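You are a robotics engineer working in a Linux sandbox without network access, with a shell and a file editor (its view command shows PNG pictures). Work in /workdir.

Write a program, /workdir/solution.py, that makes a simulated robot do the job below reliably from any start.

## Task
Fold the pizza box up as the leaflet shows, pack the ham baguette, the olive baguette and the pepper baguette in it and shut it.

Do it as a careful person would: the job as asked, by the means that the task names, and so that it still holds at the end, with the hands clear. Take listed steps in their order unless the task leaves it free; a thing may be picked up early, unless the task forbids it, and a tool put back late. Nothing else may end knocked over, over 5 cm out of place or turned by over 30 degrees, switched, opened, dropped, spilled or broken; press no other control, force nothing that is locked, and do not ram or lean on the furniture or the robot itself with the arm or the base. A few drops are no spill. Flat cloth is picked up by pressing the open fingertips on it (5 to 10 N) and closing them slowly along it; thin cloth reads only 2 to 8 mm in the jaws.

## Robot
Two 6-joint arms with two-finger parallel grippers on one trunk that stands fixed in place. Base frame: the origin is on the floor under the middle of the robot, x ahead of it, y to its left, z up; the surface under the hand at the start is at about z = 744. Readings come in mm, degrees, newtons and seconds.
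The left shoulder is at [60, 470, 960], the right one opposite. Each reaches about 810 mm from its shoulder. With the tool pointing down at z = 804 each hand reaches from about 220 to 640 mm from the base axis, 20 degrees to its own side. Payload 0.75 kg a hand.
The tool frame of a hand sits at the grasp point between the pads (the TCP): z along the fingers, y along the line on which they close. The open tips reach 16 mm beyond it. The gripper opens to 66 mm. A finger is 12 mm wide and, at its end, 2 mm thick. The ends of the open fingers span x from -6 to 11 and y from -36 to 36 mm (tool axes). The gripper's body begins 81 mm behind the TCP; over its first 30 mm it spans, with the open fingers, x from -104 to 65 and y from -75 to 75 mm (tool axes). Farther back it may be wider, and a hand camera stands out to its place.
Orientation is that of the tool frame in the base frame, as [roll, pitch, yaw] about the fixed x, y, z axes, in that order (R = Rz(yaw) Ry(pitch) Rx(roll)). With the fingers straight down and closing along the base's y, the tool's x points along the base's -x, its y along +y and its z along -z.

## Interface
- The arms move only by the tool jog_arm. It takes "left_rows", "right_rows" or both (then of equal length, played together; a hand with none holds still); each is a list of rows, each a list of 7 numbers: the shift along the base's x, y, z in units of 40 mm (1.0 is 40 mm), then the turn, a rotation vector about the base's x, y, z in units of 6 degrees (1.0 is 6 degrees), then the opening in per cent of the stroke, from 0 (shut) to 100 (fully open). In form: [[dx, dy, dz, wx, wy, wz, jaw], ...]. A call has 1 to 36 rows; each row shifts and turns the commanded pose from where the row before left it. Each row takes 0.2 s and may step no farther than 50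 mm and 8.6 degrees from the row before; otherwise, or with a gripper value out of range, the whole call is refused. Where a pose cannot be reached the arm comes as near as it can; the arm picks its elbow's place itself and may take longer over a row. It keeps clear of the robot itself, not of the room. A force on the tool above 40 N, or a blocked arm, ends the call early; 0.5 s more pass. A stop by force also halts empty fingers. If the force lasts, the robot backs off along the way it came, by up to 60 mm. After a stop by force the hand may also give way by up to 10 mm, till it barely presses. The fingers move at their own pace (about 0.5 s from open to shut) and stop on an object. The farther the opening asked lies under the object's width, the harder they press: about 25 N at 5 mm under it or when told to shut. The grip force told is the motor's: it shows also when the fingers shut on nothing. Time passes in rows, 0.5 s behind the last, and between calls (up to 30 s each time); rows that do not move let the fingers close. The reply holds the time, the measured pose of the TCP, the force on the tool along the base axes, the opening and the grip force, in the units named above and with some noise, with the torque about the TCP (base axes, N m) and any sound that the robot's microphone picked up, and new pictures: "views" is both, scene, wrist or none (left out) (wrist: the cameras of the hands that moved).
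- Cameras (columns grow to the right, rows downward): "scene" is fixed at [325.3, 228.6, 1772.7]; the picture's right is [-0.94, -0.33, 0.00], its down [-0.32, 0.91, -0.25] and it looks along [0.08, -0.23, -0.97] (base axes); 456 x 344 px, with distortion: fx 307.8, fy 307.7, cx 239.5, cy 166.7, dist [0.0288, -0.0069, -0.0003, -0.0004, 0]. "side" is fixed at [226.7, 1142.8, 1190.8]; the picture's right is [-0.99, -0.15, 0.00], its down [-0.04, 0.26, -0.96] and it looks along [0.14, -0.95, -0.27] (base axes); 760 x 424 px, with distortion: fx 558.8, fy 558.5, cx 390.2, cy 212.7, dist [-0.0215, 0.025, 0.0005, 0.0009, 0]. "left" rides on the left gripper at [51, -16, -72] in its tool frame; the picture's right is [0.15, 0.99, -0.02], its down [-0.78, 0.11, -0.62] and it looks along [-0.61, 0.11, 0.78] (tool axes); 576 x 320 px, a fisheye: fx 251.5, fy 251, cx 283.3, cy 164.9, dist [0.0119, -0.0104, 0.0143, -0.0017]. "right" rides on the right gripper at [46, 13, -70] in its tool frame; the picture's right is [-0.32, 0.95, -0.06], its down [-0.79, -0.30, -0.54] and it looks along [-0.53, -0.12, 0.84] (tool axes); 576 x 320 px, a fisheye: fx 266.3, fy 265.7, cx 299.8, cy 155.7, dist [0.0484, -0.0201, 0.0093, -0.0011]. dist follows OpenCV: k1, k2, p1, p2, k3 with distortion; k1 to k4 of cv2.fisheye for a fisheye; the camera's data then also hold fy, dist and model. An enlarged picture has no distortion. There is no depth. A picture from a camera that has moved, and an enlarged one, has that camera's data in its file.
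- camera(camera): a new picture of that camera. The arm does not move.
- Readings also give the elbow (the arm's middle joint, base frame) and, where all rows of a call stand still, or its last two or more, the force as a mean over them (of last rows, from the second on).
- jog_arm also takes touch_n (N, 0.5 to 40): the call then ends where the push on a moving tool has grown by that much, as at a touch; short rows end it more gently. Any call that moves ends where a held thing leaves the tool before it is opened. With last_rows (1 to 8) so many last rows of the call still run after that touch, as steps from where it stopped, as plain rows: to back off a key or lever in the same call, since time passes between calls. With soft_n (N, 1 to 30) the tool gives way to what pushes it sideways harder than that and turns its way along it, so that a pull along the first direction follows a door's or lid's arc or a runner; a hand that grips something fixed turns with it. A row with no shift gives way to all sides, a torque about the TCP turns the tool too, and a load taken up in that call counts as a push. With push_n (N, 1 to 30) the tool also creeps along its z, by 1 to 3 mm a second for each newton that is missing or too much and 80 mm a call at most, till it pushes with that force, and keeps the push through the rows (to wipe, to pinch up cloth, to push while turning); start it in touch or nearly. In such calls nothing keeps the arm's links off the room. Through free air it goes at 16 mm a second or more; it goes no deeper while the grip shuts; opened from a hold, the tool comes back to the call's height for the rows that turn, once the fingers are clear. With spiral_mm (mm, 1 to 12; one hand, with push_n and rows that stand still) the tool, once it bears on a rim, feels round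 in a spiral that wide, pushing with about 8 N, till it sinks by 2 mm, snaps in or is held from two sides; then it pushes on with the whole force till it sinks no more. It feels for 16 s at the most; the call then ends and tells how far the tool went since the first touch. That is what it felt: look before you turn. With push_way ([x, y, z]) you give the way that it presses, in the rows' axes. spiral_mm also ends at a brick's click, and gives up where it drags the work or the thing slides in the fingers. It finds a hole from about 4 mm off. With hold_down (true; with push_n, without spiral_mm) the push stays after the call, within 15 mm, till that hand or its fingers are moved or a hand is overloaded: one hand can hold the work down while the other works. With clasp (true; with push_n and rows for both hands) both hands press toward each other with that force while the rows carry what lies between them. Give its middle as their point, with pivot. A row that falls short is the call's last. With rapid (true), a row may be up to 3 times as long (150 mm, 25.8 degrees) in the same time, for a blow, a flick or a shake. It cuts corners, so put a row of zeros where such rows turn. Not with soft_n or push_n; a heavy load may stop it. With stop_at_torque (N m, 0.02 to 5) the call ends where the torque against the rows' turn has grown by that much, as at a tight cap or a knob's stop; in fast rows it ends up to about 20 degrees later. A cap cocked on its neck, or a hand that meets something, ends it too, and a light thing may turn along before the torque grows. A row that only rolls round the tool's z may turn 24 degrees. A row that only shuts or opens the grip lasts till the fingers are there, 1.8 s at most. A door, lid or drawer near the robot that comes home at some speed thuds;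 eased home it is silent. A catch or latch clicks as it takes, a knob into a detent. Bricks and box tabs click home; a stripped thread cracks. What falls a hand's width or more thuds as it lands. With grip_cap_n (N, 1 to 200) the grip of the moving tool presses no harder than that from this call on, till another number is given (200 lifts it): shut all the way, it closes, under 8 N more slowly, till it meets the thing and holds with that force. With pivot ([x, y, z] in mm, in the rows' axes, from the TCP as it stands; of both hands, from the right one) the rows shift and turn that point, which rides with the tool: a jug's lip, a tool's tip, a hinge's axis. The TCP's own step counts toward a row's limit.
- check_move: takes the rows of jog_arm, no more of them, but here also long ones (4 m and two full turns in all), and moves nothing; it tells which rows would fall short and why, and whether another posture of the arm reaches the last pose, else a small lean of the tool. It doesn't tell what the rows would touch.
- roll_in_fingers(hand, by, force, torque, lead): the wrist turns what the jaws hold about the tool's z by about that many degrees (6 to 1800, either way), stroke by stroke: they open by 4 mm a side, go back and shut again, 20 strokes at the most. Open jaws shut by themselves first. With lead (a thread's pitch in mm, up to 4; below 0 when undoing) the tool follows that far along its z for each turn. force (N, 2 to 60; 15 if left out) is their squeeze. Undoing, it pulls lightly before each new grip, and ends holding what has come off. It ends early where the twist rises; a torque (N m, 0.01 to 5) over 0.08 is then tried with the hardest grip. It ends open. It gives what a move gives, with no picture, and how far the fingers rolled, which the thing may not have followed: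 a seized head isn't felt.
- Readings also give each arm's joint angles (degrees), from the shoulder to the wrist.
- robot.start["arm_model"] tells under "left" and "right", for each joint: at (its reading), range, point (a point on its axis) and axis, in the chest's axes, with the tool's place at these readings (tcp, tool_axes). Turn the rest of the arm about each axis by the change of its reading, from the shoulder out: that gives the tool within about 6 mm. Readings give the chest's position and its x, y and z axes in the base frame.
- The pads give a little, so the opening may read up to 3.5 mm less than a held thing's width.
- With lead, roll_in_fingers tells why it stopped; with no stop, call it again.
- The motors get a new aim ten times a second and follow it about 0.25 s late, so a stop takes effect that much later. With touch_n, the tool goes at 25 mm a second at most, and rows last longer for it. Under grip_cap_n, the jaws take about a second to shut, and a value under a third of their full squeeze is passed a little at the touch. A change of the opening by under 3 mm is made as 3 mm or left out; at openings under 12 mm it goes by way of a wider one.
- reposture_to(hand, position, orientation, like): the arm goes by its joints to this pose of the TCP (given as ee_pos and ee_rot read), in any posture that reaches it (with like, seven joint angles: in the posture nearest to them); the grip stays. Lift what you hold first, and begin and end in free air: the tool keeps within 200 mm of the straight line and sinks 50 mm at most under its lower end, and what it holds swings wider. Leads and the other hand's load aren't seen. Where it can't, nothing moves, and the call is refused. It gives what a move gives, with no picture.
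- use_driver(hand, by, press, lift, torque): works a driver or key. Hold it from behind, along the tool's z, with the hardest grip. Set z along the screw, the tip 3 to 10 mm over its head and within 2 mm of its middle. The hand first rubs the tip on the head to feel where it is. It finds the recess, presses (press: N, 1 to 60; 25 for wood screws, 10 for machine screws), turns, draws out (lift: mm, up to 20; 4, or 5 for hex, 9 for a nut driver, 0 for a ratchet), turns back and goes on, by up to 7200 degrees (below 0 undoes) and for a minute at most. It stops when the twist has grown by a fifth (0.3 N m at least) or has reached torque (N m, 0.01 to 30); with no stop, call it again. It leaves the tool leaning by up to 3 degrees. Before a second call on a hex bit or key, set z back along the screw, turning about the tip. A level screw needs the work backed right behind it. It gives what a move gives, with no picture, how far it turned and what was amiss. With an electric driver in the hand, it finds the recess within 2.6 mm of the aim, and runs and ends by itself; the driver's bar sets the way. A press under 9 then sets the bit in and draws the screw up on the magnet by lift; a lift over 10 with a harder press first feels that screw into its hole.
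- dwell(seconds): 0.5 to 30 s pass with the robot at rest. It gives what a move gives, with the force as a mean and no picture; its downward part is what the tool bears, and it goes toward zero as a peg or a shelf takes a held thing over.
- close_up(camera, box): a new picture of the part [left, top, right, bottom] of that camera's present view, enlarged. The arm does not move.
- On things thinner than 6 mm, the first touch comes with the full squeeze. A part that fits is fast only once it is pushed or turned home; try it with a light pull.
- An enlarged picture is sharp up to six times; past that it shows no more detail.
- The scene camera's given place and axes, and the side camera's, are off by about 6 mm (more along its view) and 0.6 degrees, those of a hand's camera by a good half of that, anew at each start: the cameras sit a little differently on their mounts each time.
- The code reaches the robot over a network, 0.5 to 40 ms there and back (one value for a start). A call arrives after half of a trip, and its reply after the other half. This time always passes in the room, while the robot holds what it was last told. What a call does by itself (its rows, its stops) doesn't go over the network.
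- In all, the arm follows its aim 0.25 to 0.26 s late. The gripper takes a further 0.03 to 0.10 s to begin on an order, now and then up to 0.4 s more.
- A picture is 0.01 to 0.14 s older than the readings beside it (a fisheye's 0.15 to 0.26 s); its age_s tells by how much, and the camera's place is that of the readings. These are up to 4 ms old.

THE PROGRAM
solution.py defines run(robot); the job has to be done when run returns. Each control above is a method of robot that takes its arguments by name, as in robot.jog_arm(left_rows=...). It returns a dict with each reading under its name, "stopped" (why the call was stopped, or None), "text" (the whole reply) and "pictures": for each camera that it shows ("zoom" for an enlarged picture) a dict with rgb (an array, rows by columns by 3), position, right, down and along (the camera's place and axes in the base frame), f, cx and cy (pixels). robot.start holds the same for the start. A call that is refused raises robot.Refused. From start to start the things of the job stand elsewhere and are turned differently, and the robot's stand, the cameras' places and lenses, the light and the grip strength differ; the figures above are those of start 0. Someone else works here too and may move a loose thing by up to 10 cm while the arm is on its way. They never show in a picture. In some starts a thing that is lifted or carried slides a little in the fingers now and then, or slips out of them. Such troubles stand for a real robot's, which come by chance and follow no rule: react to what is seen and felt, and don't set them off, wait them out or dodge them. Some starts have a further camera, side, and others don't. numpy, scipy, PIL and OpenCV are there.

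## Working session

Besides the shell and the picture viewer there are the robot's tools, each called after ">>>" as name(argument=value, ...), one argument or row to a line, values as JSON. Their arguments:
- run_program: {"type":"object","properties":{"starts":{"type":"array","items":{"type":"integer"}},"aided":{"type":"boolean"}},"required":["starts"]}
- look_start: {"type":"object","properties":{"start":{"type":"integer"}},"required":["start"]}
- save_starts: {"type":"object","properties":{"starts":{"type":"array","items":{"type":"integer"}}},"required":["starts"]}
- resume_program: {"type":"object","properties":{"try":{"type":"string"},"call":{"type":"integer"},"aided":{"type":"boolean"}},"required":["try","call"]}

Start 0 reads:
time: 0.0
left_ee_pos: [404.2, 322.5, 983.8]
left_ee_rot: [179.6, -0.6, 180.0]
left_contact_force: [0.2, 0.1, -0.2]
left_wrist_torque: [-0.02, -0.04, -0.02]
left_grip_width: 66.0
left_gripper_force: 0.0
left_joint angles: [23.2, 5.0, 0.0, 98.5, -0.1, 77.3, 23.2]
left_elbow: [139.0, 436.0, 1254.0]
right_ee_pos: [345.2, -79.8, 1003.4]
right_ee_rot: [-179.3, -0.4, -179.9]
right_contact_force: [-0.2, -1.2, 0.0]
right_wrist_torque: [-0.03, 0.05, 0.0]
right_grip_width: 66.0
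right_gripper_force: 0.2
right_joint angles: [53.9, 26.3, 0.0, 63.7, 0.0, 90.9, 53.8]
right_elbow: [170.1, -320.1, 1203.1]
chest position: [0.0, -0.0, 960.1]
chest axes: [[1.0, 0.0003, 0.0], [-0.0003, 1.0, 0.0], [0.0, 0.0, 1.0]]
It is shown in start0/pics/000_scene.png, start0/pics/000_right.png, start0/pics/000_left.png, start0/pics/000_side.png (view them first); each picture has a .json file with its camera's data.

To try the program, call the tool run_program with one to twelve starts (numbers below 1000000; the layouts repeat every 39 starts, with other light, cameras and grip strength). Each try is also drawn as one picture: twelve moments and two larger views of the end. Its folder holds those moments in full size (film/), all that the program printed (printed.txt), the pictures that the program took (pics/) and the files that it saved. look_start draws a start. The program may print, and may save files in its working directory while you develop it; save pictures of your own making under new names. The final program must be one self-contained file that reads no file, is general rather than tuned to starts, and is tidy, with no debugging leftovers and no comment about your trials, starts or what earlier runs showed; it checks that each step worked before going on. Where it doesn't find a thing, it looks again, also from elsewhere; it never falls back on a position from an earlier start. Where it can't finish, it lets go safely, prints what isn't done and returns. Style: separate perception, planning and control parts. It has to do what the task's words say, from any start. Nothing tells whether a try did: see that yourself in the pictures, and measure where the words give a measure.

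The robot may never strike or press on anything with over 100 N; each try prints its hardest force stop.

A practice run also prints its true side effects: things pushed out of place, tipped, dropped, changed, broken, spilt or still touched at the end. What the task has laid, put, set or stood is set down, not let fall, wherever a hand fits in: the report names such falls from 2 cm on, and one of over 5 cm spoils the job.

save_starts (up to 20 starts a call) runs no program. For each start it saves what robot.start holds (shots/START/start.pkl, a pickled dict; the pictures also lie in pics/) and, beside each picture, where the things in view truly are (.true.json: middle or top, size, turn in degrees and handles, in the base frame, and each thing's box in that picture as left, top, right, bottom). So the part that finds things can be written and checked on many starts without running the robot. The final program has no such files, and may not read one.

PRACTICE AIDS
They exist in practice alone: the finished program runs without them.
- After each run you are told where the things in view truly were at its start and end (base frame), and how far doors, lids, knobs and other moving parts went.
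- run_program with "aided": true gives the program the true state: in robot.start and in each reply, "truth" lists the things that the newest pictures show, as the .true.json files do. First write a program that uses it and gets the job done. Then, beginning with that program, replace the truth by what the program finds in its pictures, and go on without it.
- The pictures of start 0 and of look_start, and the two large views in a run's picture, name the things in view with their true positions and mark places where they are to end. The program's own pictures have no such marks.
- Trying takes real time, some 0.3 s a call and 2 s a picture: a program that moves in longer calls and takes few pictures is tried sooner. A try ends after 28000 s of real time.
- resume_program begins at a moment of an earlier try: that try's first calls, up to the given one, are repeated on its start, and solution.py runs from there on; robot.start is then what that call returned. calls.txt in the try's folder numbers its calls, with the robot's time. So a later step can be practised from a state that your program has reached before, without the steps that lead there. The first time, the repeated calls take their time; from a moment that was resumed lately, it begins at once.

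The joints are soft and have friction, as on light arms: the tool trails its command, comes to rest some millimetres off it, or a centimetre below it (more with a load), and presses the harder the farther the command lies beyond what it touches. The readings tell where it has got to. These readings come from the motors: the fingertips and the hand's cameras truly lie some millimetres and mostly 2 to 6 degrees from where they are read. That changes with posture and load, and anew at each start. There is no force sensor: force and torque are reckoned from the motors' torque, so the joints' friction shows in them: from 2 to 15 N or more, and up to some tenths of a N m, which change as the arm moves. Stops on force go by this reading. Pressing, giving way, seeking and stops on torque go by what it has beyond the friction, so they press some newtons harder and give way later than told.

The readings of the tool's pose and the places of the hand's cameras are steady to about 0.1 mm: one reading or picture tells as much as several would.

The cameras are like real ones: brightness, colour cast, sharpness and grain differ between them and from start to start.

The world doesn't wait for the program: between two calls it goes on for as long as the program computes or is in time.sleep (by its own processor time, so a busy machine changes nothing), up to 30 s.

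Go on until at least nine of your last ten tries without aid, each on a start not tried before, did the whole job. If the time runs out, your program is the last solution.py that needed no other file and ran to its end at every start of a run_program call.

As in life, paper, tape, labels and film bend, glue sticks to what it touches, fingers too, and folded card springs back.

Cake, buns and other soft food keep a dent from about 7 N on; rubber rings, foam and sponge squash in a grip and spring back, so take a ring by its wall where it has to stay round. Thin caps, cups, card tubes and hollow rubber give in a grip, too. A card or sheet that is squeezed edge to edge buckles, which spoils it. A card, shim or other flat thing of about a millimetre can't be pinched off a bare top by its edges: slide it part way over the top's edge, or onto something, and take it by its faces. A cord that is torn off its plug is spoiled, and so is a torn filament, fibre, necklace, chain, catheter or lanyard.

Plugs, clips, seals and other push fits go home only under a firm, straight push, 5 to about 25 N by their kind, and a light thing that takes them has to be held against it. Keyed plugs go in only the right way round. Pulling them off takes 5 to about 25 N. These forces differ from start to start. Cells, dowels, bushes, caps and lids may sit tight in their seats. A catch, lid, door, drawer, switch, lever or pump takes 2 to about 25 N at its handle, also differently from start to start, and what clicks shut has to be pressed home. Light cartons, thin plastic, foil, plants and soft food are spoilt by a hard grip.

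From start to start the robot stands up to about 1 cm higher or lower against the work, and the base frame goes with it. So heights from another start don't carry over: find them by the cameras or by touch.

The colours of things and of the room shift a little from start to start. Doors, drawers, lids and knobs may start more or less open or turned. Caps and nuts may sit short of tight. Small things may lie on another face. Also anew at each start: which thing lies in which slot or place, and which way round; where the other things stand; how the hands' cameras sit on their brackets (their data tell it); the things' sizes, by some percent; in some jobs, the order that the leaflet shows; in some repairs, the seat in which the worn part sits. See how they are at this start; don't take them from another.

```bash
cd /workdir; ls -laR . | head -50; cat start0/pics/*.json; nproc; free -g; python3 -V
```

```text
.:
total 16
drwxr-xr-x  4 agent agent 4096 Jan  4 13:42 .
drwxr-xr-x 22 root  root  4096 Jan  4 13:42 ..
drwxr-xr-x  2 agent agent 4096 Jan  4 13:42 pics
drwxr-xr-x  3 agent agent 4096 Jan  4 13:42 start0

./pics:
total 8
drwxr-xr-x 2 agent agent 4096 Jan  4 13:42 .
drwxr-xr-x 4 agent agent 4096 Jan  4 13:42 ..

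./start0:
total 12
drwxr-xr-x 3 agent agent 4096 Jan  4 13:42 .
drwxr-xr-x 4 agent agent 4096 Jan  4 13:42 ..
drwxr-xr-x 2 agent agent 4096 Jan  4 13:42 pics

./start0/pics:
total 1304
drwxr-xr-x 2 agent agent   4096 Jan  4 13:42 .
drwxr-xr-x 3 agent agent   4096 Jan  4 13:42 ..
-rw-r--r-- 1 agent agent    271 Jan  1  1970 000_left.json
-rw-r--r-- 1 agent agent 310225 Jan  1  1970 000_left.png
-rw-r--r-- 1 agent agent    273 Jan  1  1970 000_right.json
-rw-r--r-- 1 agent agent 295896 Jan  1  1970 000_right.png
-rw-r--r-- 1 agent agent    276 Jan  1  1970 000_scene.json
-rw-r--r-- 1 agent agent 222973 Jan  1  1970 000_scene.png
-rw-r--r-- 1 agent agent    275 Jan  1  1970 000_side.json
-rw-r--r-- 1 agent agent 472046 Jan  1  1970 000_side.png
{"position": [354.3, 305.5, 1056.0], "right": [-0.1528, 0.988, 0.0236], "down": [0.7829, 0.1064, 0.613], "along": [0.6031, 0.1121, -0.7898], "f": 251.5, "cx": 283.3, "cy": 164.9, "fy": 251.0, "dist": [0.0119, -0.0104, 0.0143, -0.0017], "model": "fisheye", "age_s": 0.235}{"position": [299.0, -65.7, 1072.8], "right": [0.3188, 0.9467, 0.0462], "down": [0.792, -0.2928, 0.5356], "along": [0.5206, -0.1342, -0.8432], "f": 266.3, "cx": 299.8, "cy": 155.7, "fy": 265.7, "dist": [0.0484, -0.0201, 0.0093, -0.0011], "model": "fisheye", "age_s": 0.193}{"position": [325.3, 228.6, 1772.7], "right": [-0.943, -0.3327, 0.0], "down": [-0.3224, 0.9137, -0.2473], "along": [0.0823, -0.2333, -0.9689], "f": 307.8, "cx": 239.5, "cy": 166.7, "fy": 307.7, "dist": [0.0288, -0.0069, -0.0003, -0.0004, 0], "model": "radial", "age_s": 0.019}{"position": [226.7, 1142.8, 1190.8], "right": [-0.9888, -0.1491, 0.0], "down": [-0.0396, 0.2626, -0.9641], "along": [0.1437, -0.9533, -0.2656], "f": 558.8, "cx": 390.2, "cy": 212.7, "fy": 558.5, "dist": [-0.0215, 0.025, 0.0005,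 0.0009, 0], "model": "radial", "age_s": 0.027}2
               total        used        free      shared  buff/cache   available
Mem:               3           0           3           0           0           3
Swap:              0           0           0
Python 3.13.15
```

View /workdir/start0/pics/000_scene.png

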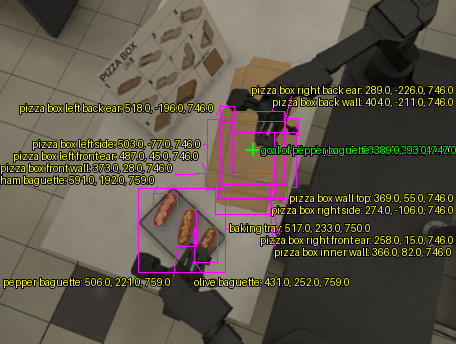

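View /workdir/start0/pics/000_right.png

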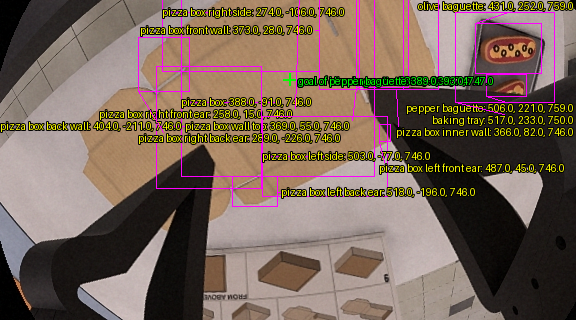

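View /workdir/start0/pics/000_left.png

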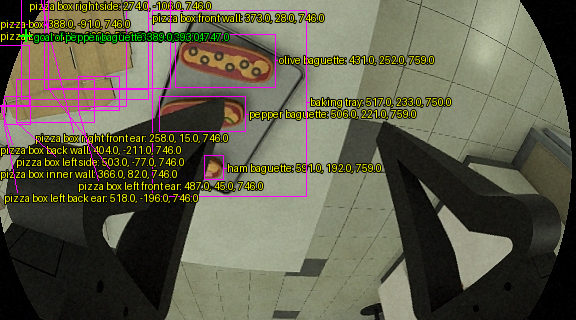

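View /workdir/start0/pics/000_side.png

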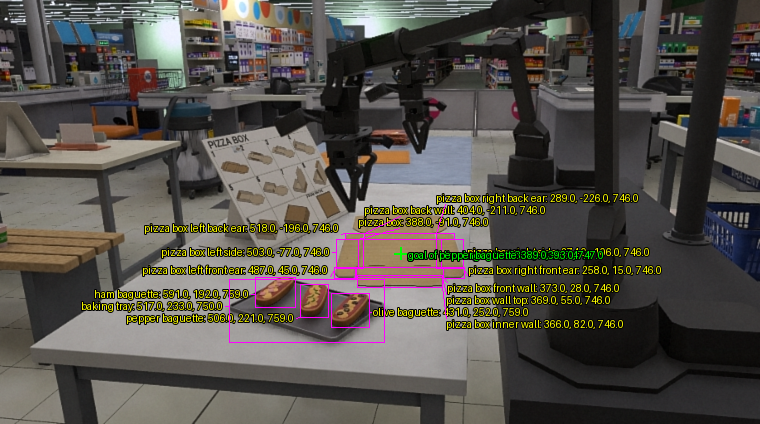

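>>> save_starts(
  starts=[0,1,2,3,4,5,6,7,8,9,10,11,12,13,14,15,16,17,18,19],
)

```text
shots/0: start.pkl, pics/000_scene.true.json, pics/000_right.true.json, pics/000_left.true.json, pics/000_side.true.json
shots/1: start.pkl, pics/000_scene.true.json, pics/000_right.true.json, pics/000_left.true.json, pics/000_side.true.json
shots/2: start.pkl, pics/000_scene.true.json, pics/000_right.true.json, pics/000_left.true.json, pics/000_side.true.json
shots/3: start.pkl, pics/000_scene.true.json, pics/000_right.true.json, pics/000_left.true.json, pics/000_side.true.json
shots/4: start.pkl, pics/000_scene.true.json, pics/000_right.true.json, pics/000_left.true.json, pics/000_side.true.json
shots/5: start.pkl, pics/000_scene.true.json, pics/000_right.true.json, pics/000_left.true.json, pics/000_side.true.json
shots/6: start.pkl, pics/000_scene.true.json, pics/000_right.true.json, pics/000_left.true.json, pics/000_side.true.json
shots/7: start.pkl, pics/000_scene.true.json, pics/000_right.true.json, pics/000_left.true.json, pics/000_side.true.json
shots/8: start.pkl, pics/000_scene.true.json, pics/000_right.true.json, pics/000_left.true.json, pics/000_side.true.json
shots/9: start.pkl, pics/000_scene.true.json, pics/000_right.true.json, pics/000_left.true.json, pics/000_side.true.json
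shots/10: start.pkl, pics/000_scene.true.json, pics/000_right.true.json, pics/000_left.true.json, pics/000_side.true.json
shots/11: start.pkl, pics/000_scene.true.json, pics/000_right.true.json, pics/000_left.true.json, pics/000_side.true.json
shots/12: start.pkl, pics/000_scene.true.json, pics/000_right.true.json, pics/000_left.true.json, pics/000_side.true.json
shots/13: start.pkl, pics/000_scene.true.json, pics/000_right.true.json, pics/000_left.true.json, pics/000_side.true.json
shots/14: start.pkl, pics/000_scene.true.json, pics/000_right.true.json, pics/000_left.true.json, pics/000_side.true.json
shots/15: start.pkl, pics/000_scene.true.json, pics/000_right.true.json, pics/000_left.true.json, pics/000_side.true.json
shots/16: start.pkl, pics/000_scene.true.json, pics/000_right.true.json, pics/000_left.true.json, pics/000_side.true.json
shots/17: start.pkl, pics/000_scene.true.json, pics/000_right.true.json, pics/000_left.true.json, pics/000_side.true.json
shots/18: start.pkl, pics/000_scene.true.json, pics/000_right.true.json, pics/000_left.true.json, pics/000_side.true.json
shots/19: start.pkl, pics/000_scene.true.json, pics/000_right.true.json, pics/000_left.true.json, pics/000_side.true.json
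```

```bash
cd /workdir; ls shots shots/0 shots/0/pics; cat shots/0/pics/*scene*.true.json
```

```text
shots:
0
1
10
11
12
13
14
15
16
17
18
19
2
3
4
5
6
7
8
9

shots/0:
pics
start.pkl

shots/0/pics:
000_left.json
000_left.png
000_left.true.json
000_right.json
000_right.png
000_right.true.json
000_scene.json
000_scene.png
000_scene.true.json
000_side.json
000_side.png
000_side.true.json
{"time_s": 0.0, "things": [{"name": "pizza box", "centre": [388.0, -91.0, 746.0], "size": [183.0, 193.0, 3.0], "yaw": -173.0, "tilt": 0, "foot_top_z": [744.0, 747.0], "box": [220, 121, 284, 184]}, {"name": "ham baguette", "centre": [591.0, 192.0, 759.0], "size": [118.0, 41.0, 21.0], "yaw": -98.0, "tilt": 0, "foot_top_z": [748.0, 770.0], "box": [153, 193, 177, 227]}, {"name": "pizza box inside", "top": [389.0, -93.0, 747.0], "size": [156.0, 156.0], "yaw": -173.0}, {"name": "olive baguette", "centre": [431.0, 252.0, 759.0], "size": [118.0, 41.0, 21.0], "yaw": -100.0, "tilt": 0, "foot_top_z": [748.0, 770.0], "box": [194, 227, 217, 262]}, {"name": "pepper baguette", "centre": [506.0, 221.0, 759.0], "size": [118.0, 41.0, 21.0], "yaw": -84.0, "tilt": 0, "foot_top_z": [748.0, 770.0], "box": [177, 209, 196, 246]}, {"name": "pizza box right side", "centre": [274.0, -106.0, 746.0], "moves": "turns", "axis": [-0.13, 0.99, 0.0], "pivot": [298.0, -103.0, 746.0], "now": 0.0, "shut_open": [90.0, 0.0], "box": [274, 132, 296, 187]}, {"name": "baking tray", "centre": [517.0, 233.0, 750.0], "size": [160.0, 244.0, 10.0], "yaw": 67.0, "tilt": 0, "foot_top_z": [744.0, 755.0], "box": [138, 188, 225, 272]}, {"name": "pizza box front wall", "centre": [373.0, 28.0, 746.0], "moves": "turns", "axis": [0.99, 0.13, 0.0], "pivot": [376.0, 4.0, 746.0], "now": -0.0, "shut_open": [90.0, 0.0], "box": [217, 173, 274, 198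]}, {"name": "pizza box right front ear", "centre": [258.0, 15.0, 746.0], "handles": [[259.0, 38.0, 746.0]], "moves": "turns", "axis": [0.99, 0.13, 0.0], "pivot": [261.0, -14.0, 746.0], "now": -0.0, "shut_open": [90.0, 0.0], "box": [271, 183, 287, 203]}, {"name": "pizza box wall top", "centre": [369.0, 55.0, 746.0], "moves": "turns", "axis": [0.99, 0.13, 0.0], "pivot": [370.0, 52.0, 746.0], "now": -0.0, "shut_open": [90.0, 0.0], "box": [218, 187, 270, 199]}, {"name": "pizza box back wall", "centre": [404.0, -211.0, 746.0], "moves": "turns", "axis": [-0.99, -0.13, 0.0], "pivot": [401.0, -187.0, 746.0], "now": -0.0, "shut_open": [90.0, 0.0], "box": [233, 111, 284, 132]}, {"name": "pizza box right back ear", "centre": [289.0, -226.0, 746.0], "handles": [[296.0, -245.0, 746.0]], "moves": "turns", "axis": [-0.99, -0.13, 0.0], "pivot": [285.0, -199.0, 746.0], "now": 0.0, "shut_open": [90.0, 0.0], "box": [285, 118, 298, 135]}, {"name": "pizza box left side", "centre": [503.0, -77.0, 746.0], "moves": "turns", "axis": [0.13, -0.99, 0.0], "pivot": [479.0, -80.0, 746.0], "now": 0.0, "shut_open": [90.0, 0.0], "box": [207, 119, 232, 173]}, {"name": "pizza box inner wall", "centre": [366.0, 82.0, 746.0], "handles": [[364.0, 98.0, 746.0]], "moves": "turns", "axis": [0.99, 0.13, 0.0], "pivot": [369.0, 59.0, 746.0], "now": 0.0, "shut_open": [90.0, 0.0], "box": [215, 189, 270, 214]}, {"name": "pizza box left front ear", "centre": [487.0, 45.0, 746.0], "handles": [[475.0, 66.0, 746.0]], "moves": "turns", "axis": [0.99, 0.13, 0.0], "pivot": [492.0, 16.0, 746.0], "now": -0.0, "shut_open": [90.0, 0.0], "box": [205, 169, 219, 189]}, {"name": "pizza box left back ear", "centre": [518.0, -196.0, 746.0], "handles": [[511.0, -217.0, 746.0]], "moves": "turns", "axis": [-0.99, -0.13, 0.0], "pivot":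 [516.0, -169.0, 746.0], "now": 0.0, "shut_open": [90.0, 0.0], "box": [220, 106, 234, 122]}]}
```

>>> save_starts(
  starts=[20,21,22,23,24,25,26,27,28,29,30,31,32,33,34,35,36,37,38],
)

```text
shots/20: start.pkl, pics/000_scene.true.json, pics/000_right.true.json, pics/000_left.true.json, pics/000_side.true.json
shots/21: start.pkl, pics/000_scene.true.json, pics/000_right.true.json, pics/000_left.true.json, pics/000_side.true.json
shots/22: start.pkl, pics/000_scene.true.json, pics/000_right.true.json, pics/000_left.true.json, pics/000_side.true.json
shots/23: start.pkl, pics/000_scene.true.json, pics/000_right.true.json, pics/000_left.true.json, pics/000_side.true.json
shots/24: start.pkl, pics/000_scene.true.json, pics/000_right.true.json, pics/000_left.true.json, pics/000_side.true.json
shots/25: start.pkl, pics/000_scene.true.json, pics/000_right.true.json, pics/000_left.true.json, pics/000_side.true.json
shots/26: start.pkl, pics/000_scene.true.json, pics/000_right.true.json, pics/000_left.true.json, pics/000_side.true.json
shots/27: start.pkl, pics/000_scene.true.json, pics/000_right.true.json, pics/000_left.true.json, pics/000_side.true.json
shots/28: start.pkl, pics/000_scene.true.json, pics/000_right.true.json, pics/000_left.true.json, pics/000_side.true.json
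shots/29: start.pkl, pics/000_scene.true.json, pics/000_right.true.json, pics/000_left.true.json, pics/000_side.true.json
shots/30: start.pkl, pics/000_scene.true.json, pics/000_right.true.json, pics/000_left.true.json, pics/000_side.true.json
shots/31: start.pkl, pics/000_scene.true.json, pics/000_right.true.json, pics/000_left.true.json, pics/000_side.true.json
shots/32: start.pkl, pics/000_scene.true.json, pics/000_right.true.json, pics/000_left.true.json, pics/000_side.true.json
shots/33: start.pkl, pics/000_scene.true.json, pics/000_right.true.json, pics/000_left.true.json, pics/000_side.true.json
shots/34: start.pkl, pics/000_scene.true.json, pics/000_right.true.json, pics/000_left.true.json, pics/000_side.true.json
shots/35: start.pkl, pics/000_scene.true.json, pics/000_right.true.json, pics/000_left.true.json, pics/000_side.true.json
shots/36: start.pkl, pics/000_scene.true.json, pics/000_right.true.json, pics/000_left.true.json, pics/000_side.true.json
shots/37: start.pkl, pics/000_scene.true.json, pics/000_right.true.json, pics/000_left.true.json, pics/000_side.true.json
shots/38: start.pkl, pics/000_scene.true.json, pics/000_right.true.json, pics/000_left.true.json, pics/000_side.true.json
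```

```bash
cd /workdir; cat > /tmp/a.py <<'E'
import pickle,json
s=pickle.load(open('shots/0/start.pkl','rb'))
for k,v in s.items():
    if k=='pictures':
        for c,p in v.items(): print(c,{a:(b if a!='rgb' else b.shape) for a,b in p.items()})
    else: print(k,repr(v))
names={}
for c in ['scene','side','left','right']:
    for t in json.load(open(f'shots/0/pics/000_{c}.true.json'))['things']:
        t.pop('box',0); names[t['name']]=t
for t in names.values(): print(t)
E
python3 /tmp/a.py; pip list 2>/dev/null
```

```text
stopped None
text 'time: 0.0\nleft_ee_pos: [404.2, 322.5, 983.8]\nleft_ee_rot: [179.6, -0.6, 180.0]\nleft_contact_force: [0.2, 0.1, -0.2]\nleft_wrist_torque: [-0.02, -0.04, -0.02]\nleft_grip_width: 66.0\nleft_gripper_force: 0.0\nleft_joint angles: [23.2, 5.0, 0.0, 98.5, -0.1, 77.3, 23.2]\nleft_elbow: [139.0, 436.0, 1254.0]\nright_ee_pos: [345.2, -79.8, 1003.4]\nright_ee_rot: [-179.3, -0.4, -179.9]\nright_contact_force: [-0.2, -1.2, 0.0]\nright_wrist_torque: [-0.03, 0.05, 0.0]\nright_grip_width: 66.0\nright_gripper_force: 0.2\nright_joint angles: [53.9, 26.3, 0.0, 63.7, 0.0, 90.9, 53.8]\nright_elbow: [170.1, -320.1, 1203.1]\nchest position: [0.0, -0.0, 960.1]\nchest axes: [[1.0, 0.0003, 0.0], [-0.0003, 1.0, 0.0], [0.0, 0.0, 1.0]]'
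time 0.0
left_ee_pos [404.2, 322.5, 983.8]
left_ee_rot [179.6, -0.6, 180.0]
left_contact_force [0.2, 0.1, -0.2]
left_wrist_torque [-0.02, -0.04, -0.02]
left_grip_width 66.0
left_gripper_force 0.0
left_joint angles [23.2, 5.0, 0.0, 98.5, -0.1, 77.3, 23.2]
left_elbow [139.0, 436.0, 1254.0]
right_ee_pos [345.2, -79.8, 1003.4]
right_ee_rot [-179.3, -0.4, -179.9]
right_contact_force [-0.2, -1.2, 0.0]
right_wrist_torque [-0.03, 0.05, 0.0]
right_grip_width 66.0
right_gripper_force 0.2
right_joint angles [53.9, 26.3, 0.0, 63.7, 0.0, 90.9, 53.8]
right_elbow [170.1, -320.1, 1203.1]
chest position [0.0, -0.0, 960.1]
chest axes [[1.0, 0.0003, 0.0], [-0.0003, 1.0, 0.0], [0.0, 0.0, 1.0]]
scene {'position': array([ 325.3,  228.6, 1772.7]), 'right': array([-0.943 , -0.3327,  0.    ]), 'down': array([-0.3224,  0.9137, -0.2473]), 'along': array([ 0.0823, -0.2333, -0.9689]), 'f': 307.8, 'cx': 239.5, 'cy': 166.7, 'fy': 307.7, 'dist': array([ 0.0288, -0.0069, -0.0003, -0.0004,  0.    ]), 'model': 'radial', 'age_s': 0.019, 'rgb': (344, 456, 3)}
right {'position': array([ 299. ,  -65.7, 1072.8]), 'right': array([0.3188, 0.9467, 0.0462]), 'down': array([ 0.792 , -0.2928,  0.5356]), 'along': array([ 0.5206, -0.1342, -0.8432]), 'f': 266.3, 'cx': 299.8, 'cy': 155.7, 'fy': 265.7, 'dist': array([ 0.0484, -0.0201,  0.0093, -0.0011]), 'model': 'fisheye', 'age_s': 0.193, 'rgb': (320, 576, 3)}
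left {'position': array([ 354.3,  305.5, 1056. ]), 'right': array([-0.1528,  0.988 ,  0.0236]), 'down': array([0.7829, 0.1064, 0.613 ]), 'along': array([ 0.6031,  0.1121, -0.7898]), 'f': 251.5, 'cx': 283.3, 'cy': 164.9, 'fy': 251.0, 'dist': array([ 0.0119, -0.0104,  0.0143, -0.0017]), 'model': 'fisheye', 'age_s': 0.235, 'rgb': (320, 576, 3)}
side {'position': array([ 226.7, 1142.8, 1190.8]), 'right': array([-0.9888, -0.1491,  0.    ]), 'down': array([-0.0396,  0.2626, -0.9641]), 'along': array([ 0.1437, -0.9533, -0.2656]), 'f': 558.8, 'cx': 390.2, 'cy': 212.7, 'fy': 558.5, 'dist': array([-0.0215,  0.025 ,  0.0005,  0.0009,  0.    ]), 'model': 'radial', 'age_s': 0.027, 'rgb': (424, 760, 3)}
arm_model {'left': {'at': [23.24, 5.03, 0.0, 98.49, -0.07, 77.27, 23.15], 'range': [[-175.0, 175.0], [-104.0, 70.0], [0.0, 0.0], [2.0, 178.0], [-175.0, 175.0], [-105.0, 126.0], [-175.0, 175.0]], 'point': [[60.0, 470.0, -48.1], [60.0, 470.0, 0.0], [60.0, 470.0, 0.0], [138.7, 436.2, 293.6], [317.4, 359.5, 246.9], [406.7, 321.1, 223.5], [405.4, 321.8, 118.8]], 'axis': [[0.0, 0.0, -1.0], [0.3946, 0.9189, 0.0], [0.0, 0.0, 0.0], [0.3946, 0.9189, 0.0], [-0.8934, 0.3836, 0.2338], [0.3949, 0.9187, 0.0012], [0.0121, -0.0065, 0.9999]], 'slides': [False, False, False, False, False, False, False], 'tcp': [404.4, 322.4, 23.8], 'tool_axes': [[-0.9999, 0.001, 0.0113], [0.0011, 1.0, 0.0065], [-0.0113, 0.0065, -0.9999]]}, 'right': {'at': [53.88, 26.27, 0.0, 63.67, -0.04, 90.88, 53.76], 'range': [[-175.0, 175.0], [-104.0, 70.0], [0.0, 0.0], [2.0, 178.0], [-175.0, 175.0], [-105.0, 126.0], [-175.0, 175.0]], 'point': [[60.0, -470.0, -48.0], [60.0, -470.0, 0.0], [60.0, -470.0, 0.0], [169.7, -319.6, 242.7], [287.6, -158.1, 242.9], [346.6, -77.3, 243.0], [345.8, -78.5, 138.2]], 'axis': [[0.0, 0.0, 1.0], [-0.8078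, 0.5895, 0.0], [0.0, 0.0, 0.0], [-0.8078, 0.5895, 0.0], [0.5895, 0.8078, 0.001], [-0.8078, 0.5895, -0.0007], [-0.0079, -0.012, -0.9999]], 'slides': [False, False, False, False, False, False, False], 'tcp': [345.1, -79.7, 43.2], 'tool_axes': [[-1.0, -0.0012, 0.0071], [-0.0013, 0.9999, -0.012], [-0.0071, -0.012, -0.9999]]}}
{'name': 'pizza box', 'centre': [388.0, -91.0, 746.0], 'size': [183.0, 193.0, 3.0], 'yaw': -173.0, 'tilt': 0, 'foot_top_z': [744.0, 747.0]}
{'name': 'ham baguette', 'centre': [591.0, 192.0, 759.0], 'size': [118.0, 41.0, 21.0], 'yaw': -98.0, 'tilt': 0, 'foot_top_z': [748.0, 770.0]}
{'name': 'pizza box inside', 'top': [389.0, -93.0, 747.0], 'size': [156.0, 156.0], 'yaw': -173.0}
{'name': 'olive baguette', 'centre': [431.0, 252.0, 759.0], 'size': [118.0, 41.0, 21.0], 'yaw': -100.0, 'tilt': 0, 'foot_top_z': [748.0, 770.0]}
{'name': 'pepper baguette', 'centre': [506.0, 221.0, 759.0], 'size': [118.0, 41.0, 21.0], 'yaw': -84.0, 'tilt': 0, 'foot_top_z': [748.0, 770.0]}
{'name': 'pizza box right side', 'centre': [274.0, -106.0, 746.0], 'moves': 'turns', 'axis': [-0.13, 0.99, 0.0], 'pivot': [298.0, -103.0, 746.0], 'now': 0.0, 'shut_open': [90.0, 0.0]}
{'name': 'baking tray', 'centre': [517.0, 233.0, 750.0], 'size': [160.0, 244.0, 10.0], 'yaw': 67.0, 'tilt': 0, 'foot_top_z': [744.0, 755.0]}
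{'name': 'pizza box front wall', 'centre': [373.0, 28.0, 746.0], 'moves': 'turns', 'axis': [0.99, 0.13, 0.0], 'pivot': [376.0, 4.0, 746.0], 'now': -0.0, 'shut_open': [90.0, 0.0]}
{'name': 'pizza box right front ear', 'centre': [258.0, 15.0, 746.0], 'handles': [[259.0, 38.0, 746.0]], 'moves': 'turns', 'axis': [0.99, 0.13, 0.0], 'pivot': [261.0, -14.0, 746.0], 'now': -0.0, 'shut_open': [90.0, 0.0]}
{'name': 'pizza box wall top', 'centre': [369.0, 55.0, 746.0], 'moves': 'turns', 'axis': [0.99, 0.13, 0.0], 'pivot': [370.0, 52.0, 746.0], 'now': -0.0, 'shut_open': [90.0, 0.0]}
{'name': 'pizza box back wall', 'centre': [404.0, -211.0, 746.0], 'moves': 'turns', 'axis': [-0.99, -0.13, 0.0], 'pivot': [401.0, -187.0, 746.0], 'now': -0.0, 'shut_open': [90.0, 0.0]}
{'name': 'pizza box right back ear', 'centre': [289.0, -226.0, 746.0], 'handles': [[296.0, -245.0, 746.0]], 'moves': 'turns', 'axis': [-0.99, -0.13, 0.0], 'pivot': [285.0, -199.0, 746.0], 'now': 0.0, 'shut_open': [90.0, 0.0]}
{'name': 'pizza box left side', 'centre': [503.0, -77.0, 746.0], 'moves': 'turns', 'axis': [0.13, -0.99, 0.0], 'pivot': [479.0, -80.0, 746.0], 'now': 0.0, 'shut_open': [90.0, 0.0]}
{'name': 'pizza box inner wall', 'centre': [366.0, 82.0, 746.0], 'handles': [[364.0, 98.0, 746.0]], 'moves': 'turns', 'axis': [0.99, 0.13, 0.0], 'pivot': [369.0, 59.0, 746.0], 'now': 0.0, 'shut_open': [90.0, 0.0]}
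{'name': 'pizza box left front ear', 'centre': [487.0, 45.0, 746.0], 'handles': [[475.0, 66.0, 746.0]], 'moves': 'turns', 'axis': [0.99, 0.13, 0.0], 'pivot': [492.0, 16.0, 746.0], 'now': -0.0, 'shut_open': [90.0, 0.0]}
{'name': 'pizza box left back ear', 'centre': [518.0, -196.0, 746.0], 'handles': [[511.0, -217.0, 746.0]], 'moves': 'turns', 'axis': [-0.99, -0.13, 0.0], 'pivot': [516.0, -169.0, 746.0], 'now': 0.0, 'shut_open': [90.0, 0.0]}
```

```bash
cd /workdir; cat > /tmp/a.py <<'E'
import pickle,json,numpy as np,cv2,os
ims=[]
for i in range(39):
    s=pickle.load(open(f'shots/{i}/start.pkl','rb'))
    names={}
    for c in s['pictures']:
        for t in json.load(open(f'shots/{i}/pics/000_{c}.true.json'))['things']:
            t.pop('box',0); names[t['name']]=t
    b=names['pizza box'];tr=names['baking tray']
    print(i,list(s['pictures'])[-1],b['centre'],b['size'],b['yaw'],'tray',tr['centre'],tr['yaw'],tr['size'],names['ham baguette']['size'],[ (names[k+' baguette']['yaw']) for k in ['ham','olive','pepper']], s['pictures']['scene']['position'],s['pictures']['scene']['rgb'].shape, [n for n in names if 'pizza box' not in n and 'bag' not in n and 'tray' not in n])
    im=s['pictures']['scene']['rgb'][:,:,::-1].copy(); im=cv2.resize(im,(456,344)); cv2.putText(im,str(i),(5,20),0,0.7,(0,255,255),2); ims.append(im)
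ims.append(ims[0]*0)
for k in range(2):
    cv2.imwrite(f'/tmp/m{k}.png',np.vstack([np.hstack(ims[k*20+r*4:k*20+r*4+4]) for r in range(5)]))
E
python3 /tmp/a.py; python3 -c "
import pkgutil;print([m.name for m in pkgutil.iter_modules() if 'site-packages' in str(m.module_finder)])"
```

```text
0 side [388.0, -91.0, 746.0] [183.0, 193.0, 3.0] -173.0 tray [517.0, 233.0, 750.0] 67.0 [160.0, 244.0, 10.0] [118.0, 41.0, 21.0] [-98.0, -100.0, -84.0] [ 325.3  228.6 1772.7] (344, 456, 3) []
1 side [316.0, -106.0, 736.0] [183.0, 193.0, 3.0] 173.0 tray [382.0, 333.0, 739.0] -168.0 [168.0, 254.0, 11.0] [118.0, 41.0, 20.0] [20.0, -162.0, -164.0] [ 115.5 -199.4 1813.6] (344, 456, 3) []
2 side [328.0, -239.0, 738.0] [183.0, 193.0, 3.0] -167.0 tray [416.0, 171.0, 742.0] 85.0 [165.0, 266.0, 10.0] [124.0, 43.0, 22.0] [-102.0, 55.0, -90.0] [ 461.8 -363.9 1805.9] (344, 456, 3) []
3 side [358.0, -150.0, 744.0] [183.0, 193.0, 3.0] 175.0 tray [445.0, 249.0, 748.0] 162.0 [170.0, 249.0, 10.0] [133.0, 47.0, 20.0] [-34.0, 160.0, 158.0] [ 140.7 -280.7 1791. ] (344, 456, 3) []
['OpenGL', 'PIL', 'absl', 'etils', 'fsspec', 'glfw', 'importlib_resources', 'mujoco', 'numpy', 'scipy', 'typing_extensions', 'zipp']Traceback (most recent call last):
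  File "/tmp/a.py", line 9, in <module>
    b=names['pizza box'];tr=names['baking tray']
                            ~~~~~^^^^^^^^^^^^^^^
KeyError: 'baking tray'
```

View /tmp/m0.png

```text
The path /tmp/m0.png does not exist. Please provide a valid path.
```

```bash
cd /workdir; cat > /tmp/a.py <<'E'
import pickle,json,numpy as np,cv2,os
ims=[]
for i in range(39):
    s=pickle.load(open(f'shots/{i}/start.pkl','rb'))
    names={}
    for c in s['pictures']:
        for t in json.load(open(f'shots/{i}/pics/000_{c}.true.json'))['things']:
            t.pop('box',0); names[t['name']]=t
    b=names['pizza box']
    print(i,list(s['pictures'])[-1],b['centre'],b['size'],b['yaw'],names['ham baguette']['size'],[ (names[k+' baguette']['centre'],names[k+' baguette']['yaw']) for k in ['ham','olive','pepper'] if k+' baguette' in names], s['pictures']['scene']['position'],s['pictures']['scene']['rgb'].shape, [(n,names[n]['size']) for n in names if 'pizza box' not in n and 'bag' not in n])
    im=s['pictures']['scene']['rgb'][:,:,::-1].copy(); im=cv2.resize(im,(456,344)); cv2.putText(im,str(i),(5,20),0,0.7,(0,255,255),2); ims.append(im)
ims.append(ims[0]*0)
for k in range(2):
    cv2.imwrite(f'/tmp/m{k}.png',np.vstack([np.hstack(ims[k*20+r*4:k*20+r*4+4]) for r in range(5)]))
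E
python3 /tmp/a.py | sed 's/\.0//g'
```

```text
0 side [388, -91, 746] [183, 193, 3] -173 [118, 41, 21] [([591, 192, 759], -98), ([431, 252, 759], -100), ([506, 221, 759], -84)] [ 325.3  228.6 1772.7] (344, 456, 3) [('baking tray', [160, 244, 10])]
1 side [316, -106, 736] [183, 193, 3] 173 [118, 41, 20] [([402, 273, 748], 20), ([368, 328, 748], -162), ([380, 410, 748], -164)] [ 115.5 -199.4 1813.6] (344, 456, 3) [('baking tray', [168, 254, 11])]
2 side [328, -239, 738] [183, 193, 3] -167 [124, 43, 22] [([331, 166, 751], -102), ([502, 186, 751], 55), ([402, 175, 751], -90)] [ 461.8 -363.9 1805.9] (344, 456, 3) [('baking tray', [165, 266, 10])]
3 side [358, -150, 744] [183, 193, 3] 175 [133, 47, 20] [([456, 314, 756], -34), ([437, 244, 756], 160), ([410, 180, 756], 158)] [ 140.7 -280.7 1791. ] (344, 456, 3) [('baking tray', [170, 249, 10])]
4 side [298, -197, 744] [183, 193, 3] 168 [135, 47, 20] [([547, -14, 756], 32), ([473, 127, 756], -156), ([509, 58, 756], -173)] [ 260.5  -90.9 1797.1] (344, 456, 3) [('leaflet', [420, 193, 265])]
5 side [447, -172, 747] [183, 193, 3] -170 [128, 45, 21] [([390, 225, 760], -121), ([353, 300, 760], -146), ([445, 162, 760], 53)] [  70.9 -221.  2162.1] (344, 456, 3) [('baking tray', [152, 265, 12])]
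6 side [344, -140, 734] [183, 193, 3] 115 [126, 44, 20] [([537, 272, 746], -157), ([598, 202, 746], 46), ([463, 323, 746], -145)] [ 495.1  -15.6 2199. ] (344, 456, 3) [('baking tray', [161, 253, 11])]
7 side [405, -79, 739] [183, 193, 3] -159 [127, 45, 19] [([367, 295, 751], -17), ([362, 402, 751], -167), ([387, 209, 751], 8)] [ 190.7 -121.6 1803.7] (344, 456, 3) [('baking tray', [151, 270, 11])]
8 side [413, -226, 732] [183, 193, 3] 179 [131, 46, 19] [([494, 108, 744], -140), ([472, 183, 744], -137), ([430, 235, 744], 41)] [  15.  -250.5 2137.2] (344, 456, 3) [('baking tray', [159, 251, 11])]
9 side [479, -118, 738] [183, 193, 3] -168 [128, 45, 20] [([563, 248, 751], -93), ([406, 277, 751], 68), ([483, 271, 751], 66)] [ 313.2   38.5 1824.3] (344, 456, 3) [('baking tray', [171, 273, 10])]
10 side [315, -209, 745] [183, 193, 3] 171 [119, 42, 20] [([318, 188, 758], 86), ([404, 149, 758], 69), ([474, 121, 758], -90)] [  13.    63.8 1749.9] (344, 456, 3) [('leaflet', [420, 193, 265]), ('baking tray', [153, 251, 12])]
11 side [307, -14, 750] [183, 193, 3] -166 [125, 44, 20] [([378, 262, 763], -106), ([493, 229, 763], 67), ([299, 293, 763], 80)] [ 591.2   44.5 1742.6] (344, 456, 3) [('baking tray', [156, 276, 11])]
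12 side [404, -52, 733] [183, 193, 3] -177 [117, 41, 19] [([377, 336, 745], 61), ([536, 302, 745], -81), ([449, 300, 745], -126)] [ 128.3 -146.1 1759.8] (344, 456, 3) [('baking tray', [160, 275, 11])]
13 side [309, -226, 738] [183, 193, 3] 163 [130, 46, 19] [([443, 90, 750], -146), ([356, 125, 750], -99), ([518, 42, 750], -139)] [  58.1 -115.2 1757.4] (344, 456, 3) [('baking tray', [173, 270, 11])]
14 side [325, -130, 749] [183, 193, 3] 173 [132, 47, 21] [([492, 144, 762], -120), ([394, 173, 762], 87), ([325, 167, 762], -83)] [ 2.8500e+01 -1000e+00  1.7298e+03] (344, 456, 3) [('baking tray', [155, 278, 10])]
15 side [369, -152, 743] [183, 193, 3] 176 [128, 45, 21] [([571, 272, 756], -39), ([524, 221, 756], -59), ([460, 165, 756], -30)] [ 449.6 -113.9 1835.1] (344, 456, 3) [('baking tray', [170, 240, 11])]
16 side [357, -84, 748] [183, 193, 3] -165 [117, 41, 21] [([400, 281, 761], -175), ([343, 227, 761], -16), ([448, 360, 761], 153)] [ -16.6  -50.2 2161.6] (344, 456, 3) [('baking tray', [168, 282, 11])]
17 side [300, -99, 747] [183, 193, 3] 173 [120, 42, 20] [([395, 303, 760], 19), ([455, 191, 760], 31), ([427, 250, 760], 8)] [-188.6   64.5 2075.1] (344, 456, 3) [('baking tray', [171, 243, 11])]
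18 side [443, -120, 738] [183, 193, 3] -160 [116, 41, 19] [([476, 158, 750], -132), ([388, 191, 750], -99), ([545, 131, 750], -104)] [  23.4 -453.2 2062.2] (344, 456, 3) [('baking tray', [149, 273, 11])]
19 side [315, 10, 746] [183, 193, 3] -175 [123, 43, 21] [([548, 291, 759], 79), ([403, 313, 759], -116), ([472, 295, 759], -113)] [ -73.1  -18.7 2042.3] (344, 456, 3) []
20 side [297, -181, 741] [183, 193, 3] -170 [127, 45, 20] [([246, 326, 754], 46), ([365, 220, 754], 47), ([294, 284, 754], -135)] [ 212.7 -273.4 1838.9] (344, 456, 3) [('leaflet', [420, 193, 265]), ('baking tray', [154, 245, 11])]
21 side [355, -60, 748] [183, 193, 3] 171 [129, 46, 20] [([499, 243, 760], -113), ([333, 329, 760], 86), ([428, 274, 760], -122)] [ 187.4   38.5 1799.3] (344, 456, 3) [('baking tray', [151, 271, 11])]
22 side [351, -126, 746] [183, 193, 3] 162 [130, 46, 21] [([502, 174, 758], 65), ([452, 204, 758], -116), ([378, 245, 758], 65)] [  24.8   54.6 1736.2] (344, 456, 3) [('baking tray', [164, 279, 11])]
23 side [341, -163, 751] [183, 193, 3] -169 [125, 44, 20] [([246, 321, 764], 61), ([360, 214, 764], -152), ([308, 289, 764], -121)] [ -53.2   74.9 2204.4] (344, 456, 3) [('baking tray', [173, 254, 12])]
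24 side [436, -135, 741] [183, 193, 3] -158 [124, 44, 20] [([485, 280, 753], 3), ([454, 361, 753], -13), ([486, 210, 753], -1)] [ 201.1   12.4 1837.9] (344, 456, 3) [('baking tray', [153, 254, 11])]
25 side [281, -31, 748] [183, 193, 3] 175 [123, 43, 20] [([366, 316, 761], 83), ([501, 373, 761], 68), ([429, 343, 761], 96)] [ 673.   229.4 2115. ] (344, 456, 3) [('baking tray', [162, 256, 11])]
26 side [317, -203, 747] [183, 193, 3] 169 [115, 41, 19] [([319, 189, 759], 2), ([353, 249, 759], -175), ([305, 92, 759], 7)] [ -75.3 -471.5 2084.3] (344, 456, 3) [('baking tray', [164, 241, 11]), ('leaflet', [420, 193, 265])]
27 side [438, -118, 739] [183, 193, 3] 178 [133, 47, 19] [([314, 161, 751], -74), ([459, 195, 751], -88), ([380, 178, 751], 88)] [ 173.2 -114.3 1760.5] (344, 456, 3) [('baking tray', [155, 251, 10])]
28 side [365, -66, 735] [183, 193, 3] -148 [125, 44, 22] [([434, 386, 748], 149), ([388, 319, 748], 135), ([352, 235, 748], -19)] [ 107.2  -62.5 1816.2] (344, 456, 3) [('baking tray', [158, 243, 11])]
29 side [351, -195, 745] [183, 193, 3] -180 [132, 46, 20] [([412, 134, 758], 87), ([495, 189, 758], 126), ([345, 152, 758], 102)] [ 473.1 -205.3 1806. ] (344, 456, 3) [('baking tray', [170, 276, 11])]
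30 side [440, -186, 746] [183, 193, 3] 153 [132, 47, 19] [([551, 200, 758], 104), ([403, 149, 758], 120), ([478, 185, 758], -76)] [ 184.9 -271.7 1779.1] (344, 456, 3) [('baking tray', [149, 262, 10])]
31 side [327, -212, 749] [183, 193, 3] 171 [117, 41, 20] [([447, 264, 761], 122), ([387, 106, 761], 154), ([405, 164, 761], 146)] [ 448.5 -377.4 1830.2] (344, 456, 3) [('baking tray', [158, 275, 11])]
32 side [387, -246, 748] [183, 193, 3] -174 [133, 47, 20] [([490, 142, 761], -6), ([549, 245, 761], 143), ([478, 65, 761], -10)] [ 244.3  -58.6 1861.4] (344, 456, 3) []
33 side [453, -127, 735] [183, 193, 3] 173 [122, 43, 21] [([530, 199, 748], -69), ([374, 223, 748], 110), ([435, 217, 748], -69)] [ -23.7  -63.6 2083.1] (344, 456, 3) [('baking tray', [167, 241, 11])]
34 side [299, -111, 751] [183, 193, 3] 175 [131, 46, 21] [([402, 290, 763], 97), ([325, 283, 763], -91), ([256, 281, 763], -100)] [ 409.6  238.8 2160.7] (344, 456, 3) [('leaflet', [420, 193, 265]), ('baking tray', [166, 240, 10])]
35 side [474, -59, 750] [183, 193, 3] -179 [126, 44, 19] [([341, 307, 762], 111), ([422, 304, 762], -58), ([489, 321, 762], -73)] [ 217.3  -85.9 1813.3] (344, 456, 3) [('baking tray', [157, 249, 10])]
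36 side [300, -171, 743] [183, 193, 3] 174 [119, 42, 21] [([313, 345, 756], 16), ([311, 266, 756], -11), ([329, 173, 756], -18)] [ 367.9 -216.8 1890.2] (344, 456, 3) [('baking tray', [151, 256, 11]), ('leaflet', [420, 193, 265])]
37 side [338, -238, 747] [183, 193, 3] 172 [117, 41, 19] [([436, 68, 759], -115), ([362, 94, 759], 71), ([513, 49, 759], 75)] [  24.2  -50.9 1726.8] (344, 456, 3) [('baking tray', [153, 245, 10]), ('leaflet', [420, 193, 265])]
38 side [353, -135, 737] [183, 193, 3] 172 [120, 42, 21] [([527, 249, 750], 20), ([358, 278, 750], -89), ([428, 255, 750], 73)] [   3.3 -256.2 2126.6] (344, 456, 3) [('baking tray', [168, 280, 11])]
```

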